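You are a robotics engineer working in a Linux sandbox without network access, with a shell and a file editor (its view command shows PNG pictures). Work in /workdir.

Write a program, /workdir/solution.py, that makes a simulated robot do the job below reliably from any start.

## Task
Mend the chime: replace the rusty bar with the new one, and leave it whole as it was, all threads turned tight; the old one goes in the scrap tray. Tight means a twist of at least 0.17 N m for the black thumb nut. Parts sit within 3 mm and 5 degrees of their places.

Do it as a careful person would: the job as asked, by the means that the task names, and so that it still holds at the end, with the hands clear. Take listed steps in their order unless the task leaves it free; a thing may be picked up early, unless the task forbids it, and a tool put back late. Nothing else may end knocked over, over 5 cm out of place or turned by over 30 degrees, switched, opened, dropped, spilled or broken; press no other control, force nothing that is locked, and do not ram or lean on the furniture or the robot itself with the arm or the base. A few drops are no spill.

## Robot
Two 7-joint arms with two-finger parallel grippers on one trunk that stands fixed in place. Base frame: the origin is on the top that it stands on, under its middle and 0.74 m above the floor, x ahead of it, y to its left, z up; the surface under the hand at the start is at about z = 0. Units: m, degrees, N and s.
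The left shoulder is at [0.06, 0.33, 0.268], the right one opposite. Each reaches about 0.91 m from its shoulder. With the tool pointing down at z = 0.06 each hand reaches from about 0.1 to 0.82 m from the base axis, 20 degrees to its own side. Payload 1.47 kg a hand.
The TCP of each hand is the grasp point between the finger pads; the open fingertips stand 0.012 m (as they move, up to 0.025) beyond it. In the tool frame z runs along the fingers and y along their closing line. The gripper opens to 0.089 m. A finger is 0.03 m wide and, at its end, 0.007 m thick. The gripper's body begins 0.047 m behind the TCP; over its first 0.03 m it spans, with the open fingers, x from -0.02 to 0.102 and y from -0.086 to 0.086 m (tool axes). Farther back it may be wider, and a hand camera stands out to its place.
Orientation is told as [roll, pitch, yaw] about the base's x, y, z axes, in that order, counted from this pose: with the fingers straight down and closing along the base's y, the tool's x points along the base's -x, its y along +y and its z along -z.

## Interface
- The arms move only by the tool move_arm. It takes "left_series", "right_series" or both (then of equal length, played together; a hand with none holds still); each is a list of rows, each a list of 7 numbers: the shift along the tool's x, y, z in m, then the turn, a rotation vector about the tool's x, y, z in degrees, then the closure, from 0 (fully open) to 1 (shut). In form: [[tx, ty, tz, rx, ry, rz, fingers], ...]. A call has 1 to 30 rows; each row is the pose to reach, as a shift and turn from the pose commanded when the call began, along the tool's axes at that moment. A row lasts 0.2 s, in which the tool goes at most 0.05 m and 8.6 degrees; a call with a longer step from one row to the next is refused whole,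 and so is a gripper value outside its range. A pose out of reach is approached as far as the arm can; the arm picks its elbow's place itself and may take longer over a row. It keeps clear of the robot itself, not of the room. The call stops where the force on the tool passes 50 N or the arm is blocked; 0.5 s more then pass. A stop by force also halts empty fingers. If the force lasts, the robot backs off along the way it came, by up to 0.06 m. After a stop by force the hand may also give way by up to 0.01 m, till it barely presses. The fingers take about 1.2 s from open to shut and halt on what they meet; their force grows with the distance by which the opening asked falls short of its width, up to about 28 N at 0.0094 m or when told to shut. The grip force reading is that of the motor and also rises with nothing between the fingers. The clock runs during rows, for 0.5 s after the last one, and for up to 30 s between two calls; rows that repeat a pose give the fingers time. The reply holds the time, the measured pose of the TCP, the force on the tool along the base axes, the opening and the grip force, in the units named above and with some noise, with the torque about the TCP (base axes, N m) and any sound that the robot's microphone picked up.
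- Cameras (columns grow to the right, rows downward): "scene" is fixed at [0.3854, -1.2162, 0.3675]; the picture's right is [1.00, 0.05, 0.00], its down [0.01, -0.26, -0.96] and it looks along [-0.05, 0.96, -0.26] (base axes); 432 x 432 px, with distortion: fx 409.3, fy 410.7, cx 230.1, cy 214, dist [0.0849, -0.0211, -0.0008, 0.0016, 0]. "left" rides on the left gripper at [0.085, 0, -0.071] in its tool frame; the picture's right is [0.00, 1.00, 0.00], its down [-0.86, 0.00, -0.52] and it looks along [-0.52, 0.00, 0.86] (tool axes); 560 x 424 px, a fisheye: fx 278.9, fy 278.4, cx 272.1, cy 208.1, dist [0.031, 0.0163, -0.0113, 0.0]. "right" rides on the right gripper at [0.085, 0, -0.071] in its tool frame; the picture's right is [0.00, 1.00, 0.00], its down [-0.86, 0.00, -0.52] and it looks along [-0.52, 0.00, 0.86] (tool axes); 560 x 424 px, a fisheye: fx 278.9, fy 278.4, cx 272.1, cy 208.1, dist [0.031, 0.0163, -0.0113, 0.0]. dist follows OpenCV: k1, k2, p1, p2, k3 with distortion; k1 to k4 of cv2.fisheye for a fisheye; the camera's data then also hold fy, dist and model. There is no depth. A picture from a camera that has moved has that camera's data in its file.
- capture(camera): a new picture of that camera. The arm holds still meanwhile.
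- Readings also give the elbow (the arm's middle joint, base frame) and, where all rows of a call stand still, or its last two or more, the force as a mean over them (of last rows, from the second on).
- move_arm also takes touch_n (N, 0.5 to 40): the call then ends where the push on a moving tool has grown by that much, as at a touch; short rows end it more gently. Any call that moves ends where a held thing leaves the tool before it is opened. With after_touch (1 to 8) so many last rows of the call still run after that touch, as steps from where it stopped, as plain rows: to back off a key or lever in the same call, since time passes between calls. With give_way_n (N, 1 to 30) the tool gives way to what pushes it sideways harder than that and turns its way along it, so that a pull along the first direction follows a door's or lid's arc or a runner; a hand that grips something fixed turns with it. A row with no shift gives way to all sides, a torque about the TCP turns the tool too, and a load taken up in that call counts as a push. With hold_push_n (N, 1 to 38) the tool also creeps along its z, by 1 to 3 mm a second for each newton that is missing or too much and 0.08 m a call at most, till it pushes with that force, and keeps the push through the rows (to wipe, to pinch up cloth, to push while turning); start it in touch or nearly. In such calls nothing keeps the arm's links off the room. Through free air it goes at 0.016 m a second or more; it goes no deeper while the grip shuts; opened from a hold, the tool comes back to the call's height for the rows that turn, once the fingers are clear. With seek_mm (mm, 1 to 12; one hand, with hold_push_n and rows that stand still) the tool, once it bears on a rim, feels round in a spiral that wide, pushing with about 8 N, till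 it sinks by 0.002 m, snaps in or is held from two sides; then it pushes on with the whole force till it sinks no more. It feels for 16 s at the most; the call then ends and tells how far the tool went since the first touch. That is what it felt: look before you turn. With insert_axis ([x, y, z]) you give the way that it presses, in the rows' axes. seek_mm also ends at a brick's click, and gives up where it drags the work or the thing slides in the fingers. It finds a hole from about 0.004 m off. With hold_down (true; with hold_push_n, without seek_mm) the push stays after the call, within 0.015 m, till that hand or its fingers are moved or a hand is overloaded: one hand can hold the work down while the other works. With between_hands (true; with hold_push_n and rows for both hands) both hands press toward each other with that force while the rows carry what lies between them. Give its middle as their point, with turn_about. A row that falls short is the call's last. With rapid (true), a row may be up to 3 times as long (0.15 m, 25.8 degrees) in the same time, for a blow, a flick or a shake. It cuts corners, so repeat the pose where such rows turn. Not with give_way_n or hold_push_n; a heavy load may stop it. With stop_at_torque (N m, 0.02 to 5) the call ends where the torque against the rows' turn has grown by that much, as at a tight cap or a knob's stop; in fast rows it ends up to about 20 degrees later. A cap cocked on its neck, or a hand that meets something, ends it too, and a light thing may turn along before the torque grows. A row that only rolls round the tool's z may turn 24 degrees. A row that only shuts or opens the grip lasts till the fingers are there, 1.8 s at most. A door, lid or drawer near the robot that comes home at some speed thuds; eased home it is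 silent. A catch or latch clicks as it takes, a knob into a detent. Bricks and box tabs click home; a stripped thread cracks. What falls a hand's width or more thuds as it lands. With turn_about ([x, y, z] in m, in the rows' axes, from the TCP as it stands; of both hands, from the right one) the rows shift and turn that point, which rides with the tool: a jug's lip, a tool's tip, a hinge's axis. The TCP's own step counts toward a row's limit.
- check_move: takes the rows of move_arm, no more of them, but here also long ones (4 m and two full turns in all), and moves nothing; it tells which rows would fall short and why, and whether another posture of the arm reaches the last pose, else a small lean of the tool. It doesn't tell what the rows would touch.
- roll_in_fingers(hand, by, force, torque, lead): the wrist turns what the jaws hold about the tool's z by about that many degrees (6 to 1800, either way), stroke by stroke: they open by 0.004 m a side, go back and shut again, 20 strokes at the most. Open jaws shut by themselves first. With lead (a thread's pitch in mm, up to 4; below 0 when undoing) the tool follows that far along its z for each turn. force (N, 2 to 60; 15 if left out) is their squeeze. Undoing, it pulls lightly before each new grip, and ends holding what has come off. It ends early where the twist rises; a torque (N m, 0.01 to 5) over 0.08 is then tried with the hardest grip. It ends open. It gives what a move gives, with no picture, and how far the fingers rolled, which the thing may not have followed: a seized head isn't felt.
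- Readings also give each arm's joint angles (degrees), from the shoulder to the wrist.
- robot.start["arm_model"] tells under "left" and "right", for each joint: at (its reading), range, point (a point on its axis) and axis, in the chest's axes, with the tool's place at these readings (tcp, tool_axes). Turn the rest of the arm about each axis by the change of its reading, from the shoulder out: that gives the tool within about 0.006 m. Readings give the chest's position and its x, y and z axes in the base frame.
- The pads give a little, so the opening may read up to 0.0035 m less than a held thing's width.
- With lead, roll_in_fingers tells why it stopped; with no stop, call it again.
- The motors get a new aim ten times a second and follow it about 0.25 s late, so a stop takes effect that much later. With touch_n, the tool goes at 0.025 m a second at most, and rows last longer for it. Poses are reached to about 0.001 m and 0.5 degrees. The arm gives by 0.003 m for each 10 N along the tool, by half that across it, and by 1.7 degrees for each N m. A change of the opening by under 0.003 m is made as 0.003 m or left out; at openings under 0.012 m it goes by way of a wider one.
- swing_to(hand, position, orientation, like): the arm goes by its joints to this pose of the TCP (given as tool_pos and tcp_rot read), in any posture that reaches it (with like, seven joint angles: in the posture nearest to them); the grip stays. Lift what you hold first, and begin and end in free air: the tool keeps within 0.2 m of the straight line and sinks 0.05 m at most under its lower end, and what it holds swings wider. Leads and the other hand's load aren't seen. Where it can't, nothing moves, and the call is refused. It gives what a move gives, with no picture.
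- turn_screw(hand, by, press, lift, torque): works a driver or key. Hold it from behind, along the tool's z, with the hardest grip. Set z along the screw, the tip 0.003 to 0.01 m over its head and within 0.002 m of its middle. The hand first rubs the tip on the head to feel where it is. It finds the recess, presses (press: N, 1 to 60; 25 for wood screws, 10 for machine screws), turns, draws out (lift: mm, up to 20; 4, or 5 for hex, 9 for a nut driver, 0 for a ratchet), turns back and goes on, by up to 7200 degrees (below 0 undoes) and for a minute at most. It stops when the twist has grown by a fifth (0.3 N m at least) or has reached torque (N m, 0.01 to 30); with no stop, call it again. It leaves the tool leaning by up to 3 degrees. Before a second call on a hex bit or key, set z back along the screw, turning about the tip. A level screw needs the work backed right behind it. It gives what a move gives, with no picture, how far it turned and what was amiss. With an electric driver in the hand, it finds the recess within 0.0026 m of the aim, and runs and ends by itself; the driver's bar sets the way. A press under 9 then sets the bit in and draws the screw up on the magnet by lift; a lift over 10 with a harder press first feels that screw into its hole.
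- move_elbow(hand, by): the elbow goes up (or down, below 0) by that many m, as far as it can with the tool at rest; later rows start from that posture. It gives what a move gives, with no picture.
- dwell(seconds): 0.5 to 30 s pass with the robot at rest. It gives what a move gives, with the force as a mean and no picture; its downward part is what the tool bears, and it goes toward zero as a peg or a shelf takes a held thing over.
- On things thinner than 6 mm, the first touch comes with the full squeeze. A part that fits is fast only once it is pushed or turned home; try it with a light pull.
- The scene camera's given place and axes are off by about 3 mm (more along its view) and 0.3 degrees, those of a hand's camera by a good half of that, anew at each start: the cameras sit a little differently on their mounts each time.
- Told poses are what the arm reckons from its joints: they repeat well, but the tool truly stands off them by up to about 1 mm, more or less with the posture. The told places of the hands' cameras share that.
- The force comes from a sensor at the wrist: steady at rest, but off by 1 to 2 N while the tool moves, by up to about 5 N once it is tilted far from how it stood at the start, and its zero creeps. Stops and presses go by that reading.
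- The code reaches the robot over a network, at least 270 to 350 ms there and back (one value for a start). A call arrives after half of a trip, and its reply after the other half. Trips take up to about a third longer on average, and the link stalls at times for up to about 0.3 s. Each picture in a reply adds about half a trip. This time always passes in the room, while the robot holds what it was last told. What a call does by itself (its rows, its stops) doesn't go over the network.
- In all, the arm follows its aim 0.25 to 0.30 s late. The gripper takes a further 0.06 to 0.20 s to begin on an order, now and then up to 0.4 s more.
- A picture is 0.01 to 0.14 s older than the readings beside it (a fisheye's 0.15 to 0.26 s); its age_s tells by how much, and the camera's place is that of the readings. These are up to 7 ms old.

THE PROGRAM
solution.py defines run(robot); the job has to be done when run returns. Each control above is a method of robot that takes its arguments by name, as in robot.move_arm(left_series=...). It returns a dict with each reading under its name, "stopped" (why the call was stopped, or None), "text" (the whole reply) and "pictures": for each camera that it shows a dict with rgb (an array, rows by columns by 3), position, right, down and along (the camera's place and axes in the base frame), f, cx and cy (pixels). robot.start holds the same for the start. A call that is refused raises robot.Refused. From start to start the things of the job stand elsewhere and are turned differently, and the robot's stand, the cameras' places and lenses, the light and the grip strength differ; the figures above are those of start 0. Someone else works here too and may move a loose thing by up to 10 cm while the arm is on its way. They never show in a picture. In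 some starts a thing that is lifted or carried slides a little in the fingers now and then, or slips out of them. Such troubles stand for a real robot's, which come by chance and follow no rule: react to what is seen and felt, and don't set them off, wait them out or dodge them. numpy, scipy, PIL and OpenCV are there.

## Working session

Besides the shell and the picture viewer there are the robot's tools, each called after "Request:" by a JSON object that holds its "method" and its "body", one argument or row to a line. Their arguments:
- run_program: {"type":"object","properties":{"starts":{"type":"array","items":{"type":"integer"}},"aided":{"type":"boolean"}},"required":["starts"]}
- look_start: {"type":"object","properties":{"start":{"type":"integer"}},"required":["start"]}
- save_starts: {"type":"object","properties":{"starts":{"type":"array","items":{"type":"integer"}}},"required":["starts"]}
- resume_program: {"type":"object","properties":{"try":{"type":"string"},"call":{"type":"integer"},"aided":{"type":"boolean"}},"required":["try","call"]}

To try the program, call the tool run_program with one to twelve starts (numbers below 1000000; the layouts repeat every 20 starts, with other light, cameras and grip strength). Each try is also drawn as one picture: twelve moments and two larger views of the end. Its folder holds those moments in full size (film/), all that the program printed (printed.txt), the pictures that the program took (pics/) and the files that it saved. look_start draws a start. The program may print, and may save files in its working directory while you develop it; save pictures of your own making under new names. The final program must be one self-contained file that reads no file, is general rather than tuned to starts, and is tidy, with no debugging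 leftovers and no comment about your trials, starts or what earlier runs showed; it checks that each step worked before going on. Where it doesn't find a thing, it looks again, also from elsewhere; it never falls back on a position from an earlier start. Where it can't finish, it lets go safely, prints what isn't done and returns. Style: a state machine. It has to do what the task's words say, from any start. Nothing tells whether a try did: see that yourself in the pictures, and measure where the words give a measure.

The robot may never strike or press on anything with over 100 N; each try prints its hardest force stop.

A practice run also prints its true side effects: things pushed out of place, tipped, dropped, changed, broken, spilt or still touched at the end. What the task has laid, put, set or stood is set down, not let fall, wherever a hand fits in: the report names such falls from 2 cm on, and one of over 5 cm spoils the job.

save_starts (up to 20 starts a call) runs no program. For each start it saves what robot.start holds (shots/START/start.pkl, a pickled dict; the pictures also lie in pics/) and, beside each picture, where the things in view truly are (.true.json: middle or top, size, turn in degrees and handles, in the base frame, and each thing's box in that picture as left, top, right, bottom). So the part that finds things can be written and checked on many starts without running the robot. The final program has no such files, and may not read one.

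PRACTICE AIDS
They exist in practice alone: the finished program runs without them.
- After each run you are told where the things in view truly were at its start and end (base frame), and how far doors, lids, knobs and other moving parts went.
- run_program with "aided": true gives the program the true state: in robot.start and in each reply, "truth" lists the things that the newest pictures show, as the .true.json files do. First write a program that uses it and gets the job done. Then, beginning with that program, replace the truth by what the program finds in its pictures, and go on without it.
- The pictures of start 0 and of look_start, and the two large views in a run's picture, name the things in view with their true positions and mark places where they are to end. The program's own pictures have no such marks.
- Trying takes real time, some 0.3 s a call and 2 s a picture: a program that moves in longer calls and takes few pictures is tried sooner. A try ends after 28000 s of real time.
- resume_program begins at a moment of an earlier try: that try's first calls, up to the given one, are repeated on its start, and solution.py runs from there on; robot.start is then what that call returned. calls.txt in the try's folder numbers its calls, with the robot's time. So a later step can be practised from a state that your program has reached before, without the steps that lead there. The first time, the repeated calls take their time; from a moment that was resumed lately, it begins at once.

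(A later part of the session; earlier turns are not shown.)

```bash
cd /workdir && cat job.py
```

```text
# ---------------------------------------------------------------- moving about the work

TRAVEL, HOVER, OVER_TABLE = 0.175, 0.04, 0.042
GATE = (0.23, -0.03, 0.0)  # in the chime's frame: the near arm comes and goes by this point
LEDGE_U = 0.125


class Workplace:
    """What is known of the things on the table, and the skills that all steps share.

    The arm whose shoulder stands next to the chime is called near, the other far.
    Only one of them works at a time while the other keeps out of its way.
    """

    def __init__(self, robot):
        self.arms = Arm(robot, "left"), Arm(robot, "right")
        self.near = self.far = self.worker = self.parked = None
        self.chime = self.cover = self.tray = self.old_bar = self.new_bar = self.cover_spot = None
        self.side = 1       # the sign of the chime's v toward the far arm
        self.mend_v = None  # the v of the bar to be replaced
        self.loose_nuts = []

    def point(self, u, v, z):
        return self.chime.pose.out([u, v, z])

    def heading(self, angle):
        """A heading counted from the chime's outer end toward the far arm."""
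        return self.chime.pose.yaw + self.side * angle

    def rest_far(self):
        rest = self.far.shoulder + 0.3 * toward(self.heading(0)) + UP * SAFE_HEIGHT
        self.travel(self.far, rest, self.heading(0), width=WIDE)

    def park_near(self):
        """Swings the near arm's shoulder round, since it bulges toward the chime."""
        outward = bearing(self.cover_spot.pose.p - self.near.shoulder)
        pose = hand(self.near.shoulder + 0.475 * toward(outward) + UP * 0.36, outward)
        self.travel(self.near, pose.p, outward, width=WIDE)
        first = -self.near.sense * outward
        self.near.swing(pose, like=[-140, 0, first + 140, 90, 0, 90, 0])
        self.parked = pose, [first, 0, 0, 90, 0, 90, 0]

    def use(self, arm):
        if arm is not self.worker:
            if arm is self.far:
                self.park_near()
            else:
                self.rest_far()
                if self.parked:
                    self.near.swing(*self.parked)
                    self.parked = None
            self.worker = arm
        return arm

    def over_chime(self, point, radius=0.1):
        return span(point - self.chime.pose.p) < radius

    def travel(self, arm, point, heading, **options):
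        """Takes the empty hand up, across and down."""
        arm.rise(TRAVEL)
        if arm is self.near:
            gate, by_gate = self.point(*GATE), self.over_chime(point) != self.over_chime(arm.aim.p)
        else:  # the far hand has room to rise and to turn round only over the middle of the chime
            gate = self.chime.pose.p
            by_gate = (point[2] > 0.3) != (arm.aim.p[2] > 0.3) \
                or (point[2] < 0.3 and abs(wrap(heading - arm.heading)) > 90)
        if by_gate:
            arm.go(at_height(gate, arm.aim.p[2]), heading if arm is self.near else None)
            arm.go(at_height(gate, max(point[2], TRAVEL)), heading)
        arm.rise(point[2])
        if point[2] < arm.aim.p[2] - 0.002:
            arm.go(at_height(point, arm.aim.p[2]), heading, **options)
        arm.go(point, heading, rest=1, **options)

    def carry(self, arm, goal):
        """Takes the load to over a level pose, as low as the things on the way allow."""
        stops = [Pose.level(arm.load.pose.p, arm.load.pose.yaw), goal]
        inside = [self.over_chime(stop.p) for stop in stops]
        if inside[0] != inside[1]:
            gate = GATE if arm is self.near else (LEDGE_U, self.mend_v, 0.0)
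            stops.insert(1, Pose.level(self.point(*gate), stops[inside[1] and arm is self.near].yaw))
        for first, last in zip(stops, stops[1:]):
            high = self.over_chime(first.p, 0.21) or self.over_chime(last.p, 0.21)
            height = arm.load.thing.grip.clear if high else OVER_TABLE
            arm.shift(UP * (height - arm.load.pose.p[2]), step=0.012, rest=1)
            self.look(arm)
            arm.move(arm.carrying(Pose(at_height(last.p, height), last.R)), step=0.02, rest=1)

    def look(self, arm):
        """Takes a picture, notes how the load sits in the fingers and masks it."""
        view = arm.look()
        if arm.load:
            thing = arm.load.thing
            found = max((fit([view], thing.shape, view.tool.then(arm.hold.shifted(UP * slide)),
                             thing.grip.play, (6, 3, 2)) for slide in (0.0, 0.004, 0.008)),
                        key=lambda found: found.share)
            if found.sound:
                arm.hold = view.tool.sees(found.pose)
            arm.load.pose = view.tool.then(arm.hold)
            view.mask(arm.load.pose.out(np.vstack([corners(part) for part in thing.shape])))
        return view

    def sight(self, view, item, radius=0.13):
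        """Updates an item from a picture; False where it does not show."""
        thing, foot = item.thing, 0.0 if item in (self.chime, self.tray) else item.pose.p[2]
        for nut in self.loose_nuts:
            if thing.play is ROUND and nut is not item:
                view.mask(nut.pose.out(corners(NUT.shape[0])), margin=0)
        found = fit([view], thing.shape, Pose.level(at_height(item.pose.p, foot), item.pose.yaw), thing.play)
        if not (found.sound and found.share > 0.75):
            other = recognise([view], thing, item.pose.p, radius, (foot,))
            found = other if other and (other.share > found.share or not found.sound) else found
        if found.sound:
            item.pose = found.pose.facing(item.pose.yaw)
        return found.sound

    def find(self, arm, item, heading):
        """Looks for an item from over its last place, then from higher up and other sides."""
        for height, turn in ((TRAVEL, 0), (0.28, 0), (0.28, 40), (0.28, -40)):
            self.travel(arm, arm.in_reach(at_height(item.pose.p, height)), heading + turn, width=WIDE)
            if self.sight(self.look(arm), item):
                return
        raise Setback(f"the {item.thing.name} is not to be seen")

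    def calibrate(self, arm, u, angles):
        """Finds the chime and the camera's true seat from pictures at several headings."""
        views = []
        for angle in angles:
            self.travel(arm, self.point(u, 0.0, 0.19), self.heading(angle), width=WIDE)
            views.append(self.look(arm))
        self.sight(views[-1], self.chime)
        guess = Pose.level(self.chime.pose.p * FLAT, self.chime.pose.yaw)
        found = fit(views, self.chime.thing.shape, guess, ON_TABLE, calibrate=True)
        if not found.sound:
            raise Setback("the pictures of the chime do not agree")
        self.chime.pose = found.pose

    def grip_pose(self, item, heading):
        """The tool pose that takes an item, heading as near to the given way as it allows."""
        grip = item.thing.grip
        yaw = heading - self.side * grip.across
        item.pose = Pose.level(item.pose.p, yaw) if item.thing.play is ROUND else item.pose.facing(yaw)
        return hand(item.pose.p + UP * grip.height, item.pose.yaw + self.side * grip.across)

    def grasp(self, arm, item, heading):
        """Takes hold of an item that has just been found."""
        grip, name = item.thing.grip, item.thing.name
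        goal = self.grip_pose(item, heading)
        self.travel(arm, goal.p + UP * HOVER, bearing(goal.R[:, 0]), width=grip.opening)
        if not self.sight(self.look(arm), item) or span(item.pose.p - goal.p) > 0.01:
            raise Setback(f"the {name} is no longer where it was")
        goal = self.grip_pose(item, heading)
        arm.settle(goal.shifted(UP * 0.75 * HOVER), 0.001)
        if arm.feel(UP * (goal.p[2] - arm.tool.p[2]), 4, step=0.005) and arm.tool.p[2] > goal.p[2] + 0.002:
            raise Setback(f"something keeps the fingers from the {name}")
        if not self.sight(self.look(arm), item) or span(item.pose.p - goal.p) > 0.003:
            raise Setback(f"the {name} is no longer where it was")
        self.grip_pose(item, heading)
        arm.fingers(0.0)
        if abs(arm.read("grip_width") - grip.width) > 0.004:
            arm.fingers(grip.opening)
            raise Setback(f"the fingers missed the {name}")
        arm.take(item)
        self.look(arm)

    def fetch(self, arm, item, heading):
        """Finds an item, takes it and lifts it free, unless it is in the hand already."""
        if arm.load is not item:
            self.find(arm, item, heading)
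            self.grasp(arm, item, heading)
            if arm.feel(UP * 0.012, 7, step=0.002):
                arm.fingers(item.thing.grip.opening)
                raise Setback(f"the {item.thing.name} is stuck")

    def lower(self, arm, support, place, gap, within=0.0005):
        """Lines the load up over its place on a support and lowers it till it touches.

        Gives the load's pose as seen from that place.
        """
        for _ in range(6):
            goal = support.pose.then(place).shifted(UP * gap)
            miss = goal.sees(arm.load.pose)
            if span(miss.p) > 0.01:
                self.carry(arm, goal)
            elif span(miss.p) < within and abs(miss.p[2]) < 0.002 and angle_of(miss.R) < 1000 * within:
                break
            else:
                arm.settle(arm.carrying(goal.shifted(UP * max(miss.p[2], 0.0))), 0.7 * within)
                if miss.p[2] > 0.002 and arm.feel(-UP * miss.p[2], 4, step=0.004):
                    arm.shift(UP * 0.01, rest=1)
            view = self.look(arm)
            if support.thing and not self.sight(view, support) and support is self.tray:
                raise Setback("the scrap tray is no longer where it was")
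        else:
            if span(miss.p) > 4 * within or miss.p[2] > 0.005:
                raise Setback(f"the {arm.load.thing.name} could not be lined up")
        arm.feel(-UP * (gap + 0.006), 2.5)
        view = self.look(arm)
        if support.thing:
            self.sight(view, support)
        return support.pose.then(place).sees(arm.load.pose)

    def release(self, arm):
        """Lets go, rises and checks by a picture that the item has stayed."""
        item, left = arm.load, arm.load.pose
        arm.fingers(item.thing.grip.opening)
        arm.shift(UP * 0.05, step=0.015, rest=1)
        return self.sight(self.look(arm), item) and span(item.pose.p - left.p) < 0.005


# ---------------------------------------------------------------- the state machine

class Job(Workplace):
    """Each state does one step, checks it and returns the state that follows."""

    def __init__(self, robot):
        super().__init__(robot)
        self.to_undo = [STUD_U, -STUD_U]
        self.to_fit = [-STUD_U, STUD_U]
        self.to_snug = []

    def find_chime(self):
        for arm in self.arms:
            arm.rise(SAFE_HEIGHT)
        for turn in (0, 60, -60, 120, -120):
            fits = []
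            for arm in self.arms:
                arm.go(arm.aim.p, bearing(arm.aim.p - arm.shoulder) + turn, rest=1)
                fits.append(recognise([arm.look()], CLOSED_CHIME, arm.aim.p, 0.55))
            if any(fits):
                pose = min(filter(None, fits), key=lambda found: found.doubt).pose
                self.chime = Item(CLOSED_CHIME, Pose.level(pose.p * FLAT, pose.yaw).facing(bearing(pose.p)))
                self.near, self.far = sorted(self.arms, key=lambda arm: span(arm.shoulder - pose.p))
                self.side = 1 if self.chime.pose.into(self.far.shoulder)[1] > 0 else -1
                return self.survey_table
        raise Setback("the chime is not to be seen")

    def survey_table(self):
        near, views = self.use(self.near), []
        self.calibrate(near, 0.03, (80, 40, 0))
        for u, v in ((0.25, -0.03), (0.42, -0.12), (0.56, -0.1), (0.45, 0.05), (0.35, -0.22)):
            self.travel(near, near.in_reach(self.point(u, v, SAFE_HEIGHT)), self.heading(0))
            views.append(near.look())
            if len(views) >= 3:
                tray = recognise(views, TRAY, self.point(0.35, 0.0, 0.0), 0.4)
                new_bar = recognise(views, NEW_BAR, self.point(0.35, 0.0, 0.0), 0.4, (CARD_REST,))
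                if tray and new_bar:
                    self.tray = Item(TRAY, tray.pose.facing(self.heading(0)))
                    self.new_bar = Item(NEW_BAR, new_bar.pose)
                    self.cover_spot = Item(None, self.free_spot(views))
                    return self.loosen_cover
        raise Setback("the new bar or the scrap tray is not to be seen")

    def free_spot(self, views):
        """A place on the bare table for the cover, in easy reach and with room all round."""
        u, v = np.meshgrid(np.arange(0.0, 0.9, 0.007), np.arange(-0.5, 0.5, 0.005))
        grid = self.chime.pose.out(np.dstack([u, v, np.zeros_like(u)]))
        bare = np.max([view.likeness("green", grid) for view in views], axis=0) > 0.5
        room = 0.005 * cv2.distanceTransform(cv2.medianBlur(bare.astype(np.uint8), 3), cv2.DIST_C, 3)
        reach = np.linalg.norm(grid - self.near.shoulder, axis=2)
        merit = np.where((u > 0.3) & (reach < 0.66), np.minimum(room, 0.13) - 0.1 * np.abs(reach - 0.48), 0.0)
        if merit.max() < 0.07:
            raise Setback("there is no room to lay the cover down")
        return Pose.level(grid[np.unravel_index(merit.argmax(), merit.shape)] * FLAT, self.heading(0))

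    def loosen_cover(self):
        """The near hand holds the board down while the far hand pulls the cover off its catch."""
        near, far = self.near, self.far
        self.travel(near, self.point(0.26, -0.03 * self.side, 0.2), self.heading(0), width=0.0)
        near.raise_elbow()
        self.calibrate(far, 0.0, (40, 130, 90))
        self.cover = Item(COVER, self.chime.pose.then(Pose.level(UP * LEDGE, 0)))
        held_at = self.cover.pose.p
        near.move(hand(self.point(0.18, 0.0, 0.107), self.heading(0), lean=25))
        near.move(hand(self.point(0.139, 0.0, 0.055), self.heading(0), lean=25), rest=1)
        if not near.feel(-UP * 0.016, 3, step=0.002):
            raise Setback("the hand missed the board")
        near.shift(-UP * 0.004, rest=2)
        self.grasp(far, self.cover, self.heading(90))
        loose, start = False, far.tool.p[2]
        while not loose and span(self.cover.pose.p - held_at) < 0.008 and far.aim.p[2] < start + 0.03:
            far.shift(UP * 0.003, rest=2)
            loose = far.tool.p[2] > start + 0.006 and far.read("ft_force")[2] > -4
        far.feel(-UP * (far.tool.p[2] - start + 0.008), 2.5)
        self.release(far)
        self.rest_far()
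        near.shift(UP * 0.03 + 0.01 * toward(self.heading(0)))
        near.go(self.point(0.2, 0.0, 0.19), self.heading(0), width=WIDE)
        if not loose:
            raise Setback("the cover did not come loose")
        return self.lay_cover_aside

    def lay_cover_aside(self):
        near = self.use(self.near)
        self.fetch(near, self.cover, self.heading(90))
        miss = self.lower(near, self.cover_spot, Pose.level(0 * UP, 0), 0.01, within=0.003)
        if miss.p[2] > 0.005:
            raise Setback("the cover does not reach the table")
        self.release(near)
        return self.inspect_chime

    def inspect_chime(self):
        """Tells the rusty bar from the brass one."""
        far = self.use(self.far)
        for angle in (90, 50, 130):
            self.travel(far, self.point(0.0, 0.0, TRAVEL), self.heading(angle))
            view = self.look(far)
            for v in (-BAR_V, BAR_V):
                chime = Item(open_chime(brass_v=-v), self.chime.pose)
                found = recognise([view], chime.thing, chime.pose.p, 0.13)
                if found and abs(wrap(found.pose.yaw - chime.pose.yaw)) < 90:
                    old_bar = Item(OLD_BAR, found.pose.then(Pose.level([0.0, v, SEAT], 0)))
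                    if self.sight(view, old_bar, 0.01):
                        self.chime.thing, self.chime.pose = chime.thing, found.pose
                        self.old_bar, self.mend_v = old_bar, v
                        return self.undo_nut
        raise Setback("the rusty bar is not to be seen")

    def nut_on_stud(self, u, v, heading):
        """Hovers over a stud; gives the foot of the nut on it, or None where there is none."""
        far = self.use(self.far)
        if not self.over_chime(far.aim.p):
            self.find(far, self.chime, self.heading(60))
        self.travel(far, self.point(u, v, 0.115), heading, width=NUT.grip.opening)
        view, before = self.look(far), self.chime.pose.p
        if not self.sight(view, self.chime) or span(self.chime.pose.p - before) > 0.01:
            self.find(far, self.chime, self.heading(60))
            raise Setback("the chime is no longer where it was")
        guess = self.chime.pose.then(Pose.level([u, v, SEAT + BAR_THICK + 0.003], 0))
        found = fit([view], NUT.shape, guess, (0.0003, 0.0003, 0.005, SET, SET, SET), (8, 4, 2))
        return found.pose if found.sound else None

    def undo_nut(self):
        far, u = self.far, self.to_undo[0]
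        foot = self.nut_on_stud(u, self.mend_v, self.heading(60))
        nut = Item(NUT, self.chime.pose.then(Pose.level([u, self.mend_v, STUD_TOP], 0)))
        if foot:
            far.settle(hand(foot.p + UP * NUT.grip.height, self.heading(60)))
            if not any(far.roll(by=-1800, lead=-1.0) for _ in range(6)) or far.read("grasp_force") < 5:
                raise Setback("the thumb nut did not come off")
            nut.pose = Pose.level(at_height(foot.p, far.tool.p[2] - NUT.grip.height), far.heading)
            far.take(nut)
        self.loose_nuts.append(nut)
        self.to_undo.pop(0)
        return self.lay_nut_aside

    def lay_nut_aside(self):
        far, nut = self.use(self.far), self.loose_nuts[-1]
        self.fetch(far, nut, self.heading(0))
        v = 0.7 * self.mend_v * (1 if self.to_undo else -1)
        miss = self.lower(far, self.chime, Pose.level([LEDGE_U, v, LEDGE], 0), 0.008, within=0.002)
        if miss.p[2] > 0.004:
            raise Setback("the thumb nut does not reach the board")
        nut.pose = Pose.level(at_height(nut.pose.p, self.point(LEDGE_U, v, LEDGE)[2]), nut.pose.yaw)
        if not self.release(far):
            raise Setback("the thumb nut did not stay on the board")
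        return self.undo_nut if self.to_undo else self.scrap_old_bar

    def scrap_old_bar(self):
        near = self.use(self.near)
        if not near.load:
            self.find(near, self.tray, self.heading(0))
            self.calibrate(near, 0.03, (80, 40, 0))
        self.fetch(near, self.old_bar, self.heading(0))
        miss = self.lower(near, self.tray, Pose.level(UP * TRAY_FLOOR, 0), 0.014, within=0.004)
        if miss.p[2] > 0.012 or span(miss.p) > 0.015:
            raise Setback("the rusty bar does not reach the floor of the tray")
        self.old_bar.pose = Pose.level(at_height(self.old_bar.pose.p, TRAY_FLOOR), self.old_bar.pose.yaw)
        self.release(near)
        return self.seat_new_bar

    def seat_new_bar(self):
        near, seat = self.use(self.near), Pose.level([0.0, self.mend_v, SEAT], 0)
        self.fetch(near, self.new_bar, self.heading(0))
        if self.lower(near, self.chime, seat, 0.016, within=0.0004).p[2] > 0.003:
            near.shift(UP * 0.008, step=0.004, rest=1)
            raise Setback("the new bar does not go down over the studs")
        self.new_bar.pose = self.chime.pose.then(seat)
        if not self.release(near) or span(self.new_bar.pose.p - self.point(*seat.p)) > 0.0025:
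            raise Setback("the new bar does not lie on its seat")
        return self.start_nut

    def start_nut(self):
        """Sets a nut on its stud, gives it a third of a turn and tugs to feel that it has caught."""
        far, nut, u = self.use(self.far), self.loose_nuts[-1], self.to_fit[0]
        self.fetch(far, nut, self.heading(0))
        self.lower(far, self.chime, Pose.level([u, self.mend_v, STUD_TOP], 60 * self.side + 60), 0.005, within=0.0004)
        far.play([far.carrying(Pose.level(nut.pose.p, nut.pose.yaw - 8 * k)) for k in range(1, 16)], hold_push_n=4)
        if not far.feel(UP * 0.006, 4, step=0.0007):
            raise Setback("the thumb nut has not caught its thread")
        far.fingers(0.036)
        self.loose_nuts.pop()
        return self.run_nut_down

    def run_nut_down(self):
        far, u = self.far, self.to_fit[0]
        foot = self.nut_on_stud(u, self.mend_v, self.heading(60))
        if not foot:
            self.loose_nuts.append(Item(NUT, Pose.level(self.point(u, self.mend_v, STUD_TOP), 0)))
            return self.start_nut
        far.settle(hand(foot.p + UP * NUT.grip.height, self.heading(60)))
        if not any(far.roll(by=1800, lead=1.0, torque=0.25) for _ in range(5)):
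            raise Setback("the thumb nut does not get tight")
        foot = self.nut_on_stud(u, self.mend_v, self.heading(60))
        if not foot or self.chime.pose.into(foot.p)[2] > SEAT + BAR_THICK + 0.002:
            raise Setback("the thumb nut is not down on the bar")
        self.to_fit.pop(0)
        self.to_snug.append((u, self.mend_v))
        if self.to_fit:
            return self.start_nut
        self.to_snug += [(-STUD_U, -self.mend_v), (STUD_U, -self.mend_v)]
        return self.snug_nut

    def snug_nut(self):
        """Turns a nut on in small steps until the wrist feels well over the twist asked for."""
        far, (u, v), twists = self.far, self.to_snug[0], []
        foot = self.nut_on_stud(u, v, self.heading(0) + 15)
        if not foot:
            raise Setback("a thumb nut is not to be seen")
        far.settle(hand(foot.p + UP * NUT.grip.height, self.heading(0) + 15))
        far.fingers(0.0)
        while len(twists) < 4 or (np.mean(twists[-4:]) < 0.24 and len(twists) < (30 if v == self.mend_v else 9)):
            far.go(far.aim.p, far.heading - 3)
            twists.append(far.read("moment")[2])
        far.fingers(NUT.grip.opening)
        if np.mean(twists[-4:]) < 0.19:
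            raise Setback("a thumb nut is not tight")
        self.to_snug.pop(0)
        return self.snug_nut if self.to_snug else self.close_cover

    def close_cover(self):
        near, seat = self.use(self.near), Pose.level(UP * LEDGE, 0)
        if not near.load:
            self.find(near, self.chime, self.heading(90))
        self.fetch(near, self.cover, self.heading(90))
        if self.lower(near, self.chime, seat, 0.014, within=0.0007).p[2] > 0.004:
            near.shift(UP * 0.01, step=0.004, rest=1)
            raise Setback("the cover does not go down on the board")
        for push in (10, 16, 22, 28, 34):
            near.play([near.aim] * 8, hold_push_n=push)
            if "snap" in near.reply["text"]:
                break
        else:
            near.shift(UP * 0.02, step=0.004, rest=1)
            raise Setback("the cover has not snapped on")
        self.release(near)
        return self.clear_hands

    def clear_hands(self):
        self.travel(self.near, self.point(0.23, 0.0, 0.26), self.heading(0), width=WIDE)

    def back_off(self):
        """After a setback: empty hands rise and open."""
        for arm in self.arms:
            if not arm.load and arm.aim.p[2] < TRAVEL:
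                arm.rise(TRAVEL, step=0.015)
                arm.fingers(WIDE)

    def give_up(self):
        """Sets down what is still held and takes the hands away."""
        for arm in self.arms:
            if arm.load:
                opening = arm.load.thing.grip.opening
                arm.feel(-UP * arm.load.pose.p[2], 3, step=0.003)
                arm.fingers(opening)
        self.back_off()


def run(robot):
    job = Job(robot)
    state, setbacks = job.find_chime, Counter()
    while state:
        try:
            state = state()
        except (Setback, robot.Refused) as trouble:
            print(f"{state.__name__}: {trouble}")
            setbacks[state] += 1
            with suppress(Setback, robot.Refused):
                job.back_off() if setbacks[state] < 6 else job.give_up()
            if setbacks[state] >= 6:
                print(f"Not done: {state.__name__} and all that follows.")
                return
    print("The chime is mended.")
```

```bash
cd /workdir && cat dev.py off.py pk.py slides.py
```

```text
# ================================================================ development logging (not in the final program)
import pickle, traceback, re as _re, sys as _sys
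_log = open('log.txt', 'w'); _print = print
np.set_printoptions(precision=1, suppress=True, linewidth=200, floatmode='fixed')
def L(*a): _print(*a, file=_log, flush=True)
def print(*a): L('!!', *a); _print(*a)
DEV = dict(n=0, truth=None, job=None, calls=0)
class Proxy:
    def __init__(s, r): s._r = r; s.Refused = r.Refused; s.start = r.start
    def __getattr__(s, name):
        def call(**kw):
            r = getattr(s._r, name)(**kw); DEV['calls'] += 1
            if name == 'capture':
                DEV['truth'] = r.get('truth'); DEV['n'] += 1; a = kw['camera']
                arm = [x for x in DEV['job'].arms if x.name == a][0]
                f = _sys._getframe(); names = []
                while f: names.append(f.f_code.co_name); f = f.f_back
                tag = [n for n in names if n not in ('call', 'look')][0]
                pickle.dump(dict(pic=r['pictures'][a], truth=r.get('truth'), arm=a, mount=arm.mount.copy(), read={k: v for k, v in arm.reply.items() if k not in ('pictures', 'truth', 'arm_model')}), open(f"{DEV['n']:03d}_{tag}.pkl", 'wb'))
                return r
            if name == 'check_move': return r
            a = kw.get('hand') or ('left' if 'left_series' in kw else 'right')
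            ex = [_re.sub(r"; the commanded pose.*", "", l).replace('the force on the tool changed by as much as was asked', 'TOUCH')[:150] for l in r['text'].split('\n') if not l.startswith(('left_', 'right_', 'clock', 'chest')) and 'joints allow' not in l]
            o = {k: v for k, v in kw.items() if not k.endswith('series') and k not in ('hand', 'position', 'orientation', 'like')}
            job = DEV['job']; p = np.array(r[a + '_tool_pos']); p = job.chime.pose.into(p) if job.chime else p
            L('  .' if not (o or ex) else '  *', DEV['calls'], a[0], r['clock'], p * 1000, 'F', r[a + '_ft_force'], 'Mz', r[a + '_moment'][2], 'w', r[a + '_grip_width'], 'J', [int(x) for x in r[a + '_joint angles']], o or '', *ex)
            return r
        return call
NAMES = {'chime': 'door chime base', 'cover': 'chime cover', 'thumb nut': 'black thumb nut'}
def err(item):
    ts = [t for t in DEV['truth'] or [] if t['name'] == NAMES.get(item.thing.name, item.thing.name) and 'centre' in t]
    if not ts: return ''
    t = min(ts, key=lambda t: span(np.array(t['centre']) - item.pose.p))
    e = (item.pose.p - [*t['centre'][:2], t['foot_top_z'][0]]) * 1000
    return f"err {e} yaw {wrap(item.pose.yaw - t['yaw'], 180):.1f} truetilt {t['tilt']}"
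def where(item):
    job = DEV['job']; q = job.chime.pose.sees(item.pose) if item is not job.chime else item.pose
    return f"{item.thing.name} {q.p * 1000} yaw {q.yaw:.1f} tilt {q.tilt:.1f}"
_fit = fit
def fit(*a, **k):
    r = _fit(*a, **k); DEV.setdefault('fits', []).append(round(float(r.share), 2)); return r
def _wrapm(cls, name, after):
    old = getattr(cls, name)
    def new(self, *a, **k):
        DEV['fits'] = []
        r = old(self, *a, **k); after(self, r, *a); return r
    new.__name__ = name
    setattr(cls, name, new)
_wrapm(Workplace, 'sight', lambda s, r, view, item, *a: L(f" #{DEV['n']} sight", r, DEV['fits'][:5], where(item), err(item)))
_wrapm(Workplace, 'look', lambda s, r, arm: arm.load and L(f" #{DEV['n']} held", DEV['fits'], arm.hold.p * 1000, where(arm.load), err(arm.load)))
_wrapm(Workplace, 'calibrate', lambda s, r, arm, *a: L(f" #{DEV['n']} calibrated", arm.name, DEV['fits'][-1], arm.mount * 1000, 'bias', arm.bias * 1000, err(s.chime)))
_wrapm(Workplace, 'lower', lambda s, r, *a: L(" lowered", r.p * 1000, round(r.yaw, 1), round(r.tilt, 1)))
_wrapm(Job, 'nut_on_stud', lambda s, r, *a: L(f" #{DEV['n']} on stud", DEV['fits'][-1:], r and (where(Item(NUT, r)), err(Item(NUT, r)))))
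_wrapm(Job, 'free_spot', lambda s, r, *a: L(" spot", s.chime.pose.into(r.p) * 1000, where(s.tray), err(s.tray), where(s.new_bar), err(s.new_bar)))
_init = Job.__init__
def _new_init(self, robot): _init(self, robot); DEV['job'] = self; globals().get('RESUME', lambda j: None)(self)
Job.__init__ = _new_init
def _state(name):
    old = getattr(Job, name)
    def new(self):
        L('==', name, 'call', DEV['calls'])
        pickle.dump(dict(state=name, job={k: (('item', v.thing and v.thing.name, v.pose.p, v.pose.R) if isinstance(v, Item) else ('arm', v.name) if isinstance(v, Arm) else [(n.thing is NUT, n.pose.p, n.pose.R) for n in v] if k == 'loose_nuts' else (v[0].p, v[0].R, v[1]) if k == 'parked' and v else v) for k, v in vars(self).items() if k != 'arms'},
                         arms=[dict(mount=a.mount, bias=a.bias, closure=a.closure, aim=(a.aim.p, a.aim.R), load=a.load and a.load.thing.name, hold=a.hold and (a.hold.p, a.hold.R)) for a in self.arms]), open(f"state_{DEV['calls']:04d}.pk", 'wb'))
        return old(self)
    new.__name__ = name
    setattr(Job, name, new)
for _n, _f in list(vars(Job).items()):
    if callable(_f) and _f.__code__.co_argcount == 1 and _f.__name__ == _n and not _n.startswith('_') and _n not in ('back_off', 'give_up', 'nut_on_stud', 'free_spot'): _state(_n)
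_run = run
def run(robot):
    try: _run(Proxy(robot))
    except Exception: L(traceback.format_exc()); _print(traceback.format_exc()[-300:])
# offline helpers
import pickle,glob,re,sys,os
exec(open('head.py').read()); exec(open('see.py').read()); exec(open('shapes.py').read()); OPEN_CHIME=open_chime(BAR_V)
np.set_printoptions(precision=2,suppress=True,linewidth=200)
def files(run,pat): return sorted(f for f in glob.glob(f'runs/{run}/*.pkl') if re.fullmatch(pat,f.split('/')[-1][4:-4]))
def view(f,mounts):
    d=pickle.load(open(f,'rb')); a=d['arm']; r=d['read']
    R=Rotation.from_euler('xyz',r[a+'_tcp_rot'],degrees=True).as_matrix()@np.diag([-1.,1,-1])
    v=View(d['pic'],mounts.setdefault(a,np.zeros(6)),r[a+'_grip_width']); v.truth=d['truth']; v.arm=a; v.name=f; v.opening=r[a+'_grip_width']
    return v
def true(v,name,z=None,near=None):
    ts=[t for t in (v.truth or []) if t['name']==name and 'centre' in t]
    if not ts: return None
    t=ts[0] if near is None else min(ts,key=lambda t:np.linalg.norm(np.array(t['centre'])-near))
    return Pose.level([*t['centre'][:2],t['foot_top_z'][0] if z is None else z],t['yaw'])
def draw(v,shape=None,pose=None,k=2,reach=2):
    im=v.lens['rgb'][:,:,::-1].astype(np.float32); im=255*(im/255)**0.7; im[v.clear<0.5]=im[v.clear<0.5]*0.7+np.array([70,0,0])
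    im=cv2.resize(im.astype(np.uint8),None,fx=k,fy=k,interpolation=cv2.INTER_CUBIC)
    def dot(q,c):
        for x,y in q: cv2.circle(im,(int(((x+.5)*k-.5)*16),int(((y+.5)*k-.5)*16)),16,c,-1,cv2.LINE_AA,4)
    if shape:
        eye=pose.into(v.camera.p)
        for p in shape:
            if p.kind:
                r=p.outline(eye); s=np.ones(len(r),bool)
                for o in shape:
                    if o is not p: s&=~o.hides(r,eye)
                dot(v.project(pose.out(r[s])),(0,0,255))
        dot(find_edges(v,shape,pose,reach).marks,(0,255,0))
    cv2.putText(im,'/'.join(v.name.split('/')[-2:])[:-4],(5,15),0,0.5,(0,255,255))
    return im
def sheet(ims,cols,name='tmp/a.png'):
    ims=list(ims)
    while len(ims)%cols: ims.append(np.zeros_like(ims[0]))
    cv2.imwrite(name,np.vstack([np.hstack(ims[k:k+cols]) for k in range(0,len(ims),cols)]))
RUNS=['023_start%d'%s for s in (14,19,1,2,3,4)]
from collections import defaultdict
def resid(v,shape,pose,acc,names,reach=3):
    """outward offset in mm by part, side and rim"""
    eye=pose.into(v.camera.p)
    for p,nm in zip(shape,names):
        if not p.kind: continue
        ks=[o.kind for o in shape]
        for o in shape:
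            if o is not p: o.kind=None
        e=find_edges(v,shape,pose,reach)
        for o,k in zip(shape,ks): o.kind=k
        rim=p.outline(eye)
        for pt,n,m in zip(e.points,e.normals,e.marks):
            i=np.argmin(np.linalg.norm(rim-pt,axis=1)); o=p.outward[i]
            q=v.project(pose.out([pt,pt+1e-3*o])); g=(q[1]-q[0])@n; d=eye-pt; sl=(d@o)/d[2]
            side='r' if len(set(map(tuple,np.round(p.outward,3))))>4 else 'uv'[int(abs(o[1])>.5)]
            acc[nm,side,'face' if sl>0 else 'away'].append(((m-q[0])@n/g,abs(sl),g))
def report(acc):
    for k in sorted(acc):
        a=np.array(acc[k]); 
        if len(a)<15: continue
        w=np.ones(len(a)); A=np.c_[np.ones(len(a)),a[:,1]]
        for i in range(10):
            c=np.linalg.lstsq(A*w[:,None],a[:,0]*w,rcond=None)[0]; w=1/np.sqrt(1+((a[:,0]-A@c)/0.3)**2)
        print(k,len(a),'med %.2f mad %.2f | off %.2f + %.2f*slope (slope %.2f+-%.2f) px/mm %.1f'%(np.median(a[:,0]),1.48*np.median(abs(a[:,0]-np.median(a[:,0]))),*c,a[:,1].mean(),a[:,1].std(),a[:,2].mean()))
def calibrated(run):
    m={}
    for tag,th in (('cover[123]',CLOSED_CHIME),('nopen',OPEN_CHIME)):
        vs=[view(f,m) for f in files(run,tag)]
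        if vs: fit(vs,th.shape,true(vs[-1],'door chime base',0),ON_TOP,calibrate=True)
    return m
import sys,cv2,numpy as np,pickle
sc=float(sys.argv[1]); cols=int(sys.argv[2]); ims=[]
for f in sys.argv[3:]:
    im=pickle.load(open(f,'rb'))['pic']['rgb'][:,:,::-1].copy(); cv2.putText(im,f.split('/')[-2][4:]+'/'+f.split('/')[-1][:-4],(5,15),0,0.5,(0,255,255)); ims.append(im)
h=max(i.shape[0] for i in ims); w=max(i.shape[1] for i in ims)
ims=[cv2.copyMakeBorder(i,0,h-i.shape[0],0,w-i.shape[1],cv2.BORDER_CONSTANT) for i in ims]
while len(ims)%cols: ims.append(np.zeros_like(ims[0]))
m=np.vstack([np.hstack(ims[k:k+cols]) for k in range(0,len(ims),cols)])
cv2.imwrite('/workdir/tmp/a.png',cv2.resize(m,None,fx=sc,fy=sc,interpolation=cv2.INTER_CUBIC if sc>1 else cv2.INTER_AREA))
import re,sys,glob
for f in sorted(glob.glob(f'runs/{sys.argv[1]}_*/log.txt')):
    last=None; out=[]; state=''; low=[]
    for l in open(f):
        if l.startswith('=='): state=l.split()[1]
        m=re.match(r' #(\d+) held \[([^\]]*)\] \[([^\]]*)\] ([a-z ]*) \[.* tilt (\S+)',l)
        if m:
            h=[float(x) for x in m[3].split()]; sh=max(float(x) for x in m[2].split(','))
            if sh<.7: low.append(f'#{m[1]}held{m[4][:5]}:{sh}')
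            if last and last[0]==m[4] and int(m[1])-last[2]==1 and max(abs(a-b) for a,b in zip(h,last[1]))>1.0: out.append(f'#{m[1]} {state} {[round(a-b,1) for a,b in zip(h,last[1])]}')
            last=(m[4],h,int(m[1]))
        m=re.match(r' #(\d+) sight (\w+) \[([^\]]*)\] ([a-z ]*) \[',l)
        if m:
            sh=max(float(x) for x in m[3].split(','))
            if sh<.65: low.append(f'#{m[1]}{m[4][:5]}:{sh}{m[2][0]}')
        m=re.match(r' #(\d+) on stud \[([^\]]*)\]',l)
        if m and float(m[2])<.72: low.append(f'#{m[1]}stud:{m[2]}')
        if 'heard' in l and 'pop' not in l and 'snap' not in l: out.append(state+' '+l[l.index('heard'):].strip())
    print(f.split('/')[1],'|',' ; '.join(out),'\n     low:',' '.join(low))
```

```bash
cd /workdir && ls runs | tr '\n' ' ' && ls runs/027_start19 | grep -v pkl | tr '\n' ' ' && cat runs/027_start19/printed.txt && grep -n "==\|!!" runs/027_start19/log.txt && nproc && free -g
```

```text
002_start0 003_start0 004_start0 005_start0 006_start0 007_start0 008_start0 009_start13 009_start14 009_start16 009_start19 009_start5 009_start9 010_start0 011_start0 012_start0 013_start0 013_start14 013_start16 013_start19 013_start5 013_start9 014_start0 015_start0 015_start14 015_start16 015_start19 016_start0 016_start14 016_start16 016_start19 017_start0 017_start14 017_start16 017_start19 018_start16 019_start0 020_start16 021_start16 022_start16 023_start1 023_start14 023_start19 023_start2 023_start3 023_start4 024_start14 025_start0 025_start14 025_start16 025_start19 026_start0 026_start14 026_start16 026_start19 027_start0 027_start1 027_start14 027_start19 027_start2 027_start3 027_start4 027_start5 027_start6 027_start7 calls.txt film film.png log.txt pics printed.txt solution.py state_0000.pk state_0005.pk state_0022.pk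 state_0060.pk state_0101.pk state_0109.pk state_0116.pk state_0133.pk state_0144.pk state_0161.pk state_0196.pk state_0217.pk state_0239.pk state_0261.pk state_0283.pk scrap_old_bar: the rusty bar slipped from the fingers
scrap_old_bar: the rusty bar is not to be seen
scrap_old_bar: the rusty bar is not to be seen
scrap_old_bar: the rusty bar is not to be seen
scrap_old_bar: the rusty bar is not to be seen
scrap_old_bar: the rusty bar is not to be seen
Not done: scrap_old_bar and all that follows.
1:== find_chime call 0
5:== survey_table call 5
20:== loosen_cover call 22
58:== lay_cover_aside call 60
101:== inspect_chime call 101
110:== undo_nut call 109
119:== lay_nut_aside call 116
141:== undo_nut call 133
154:== lay_nut_aside call 144
176:== scrap_old_bar call 161
209:!! scrap_old_bar: the rusty bar slipped from the fingers
212:== scrap_old_bar call 196
233:!! scrap_old_bar: the rusty bar is not to be seen
234:== scrap_old_bar call 217
256:!! scrap_old_bar: the rusty bar is not to be seen
257:== scrap_old_bar call 239
279:!! scrap_old_bar: the rusty bar is not to be seen
280:== scrap_old_bar call 261
302:!! scrap_old_bar: the rusty bar is not to be seen
303:== scrap_old_bar call 283
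325:!! scrap_old_bar: the rusty bar is not to be seen
326:!! Not done: scrap_old_bar and all that follows.
2
               total        used        free      shared  buff/cache   available
Mem:               3           0           3           0           0           3
Swap:              0           0           0
```

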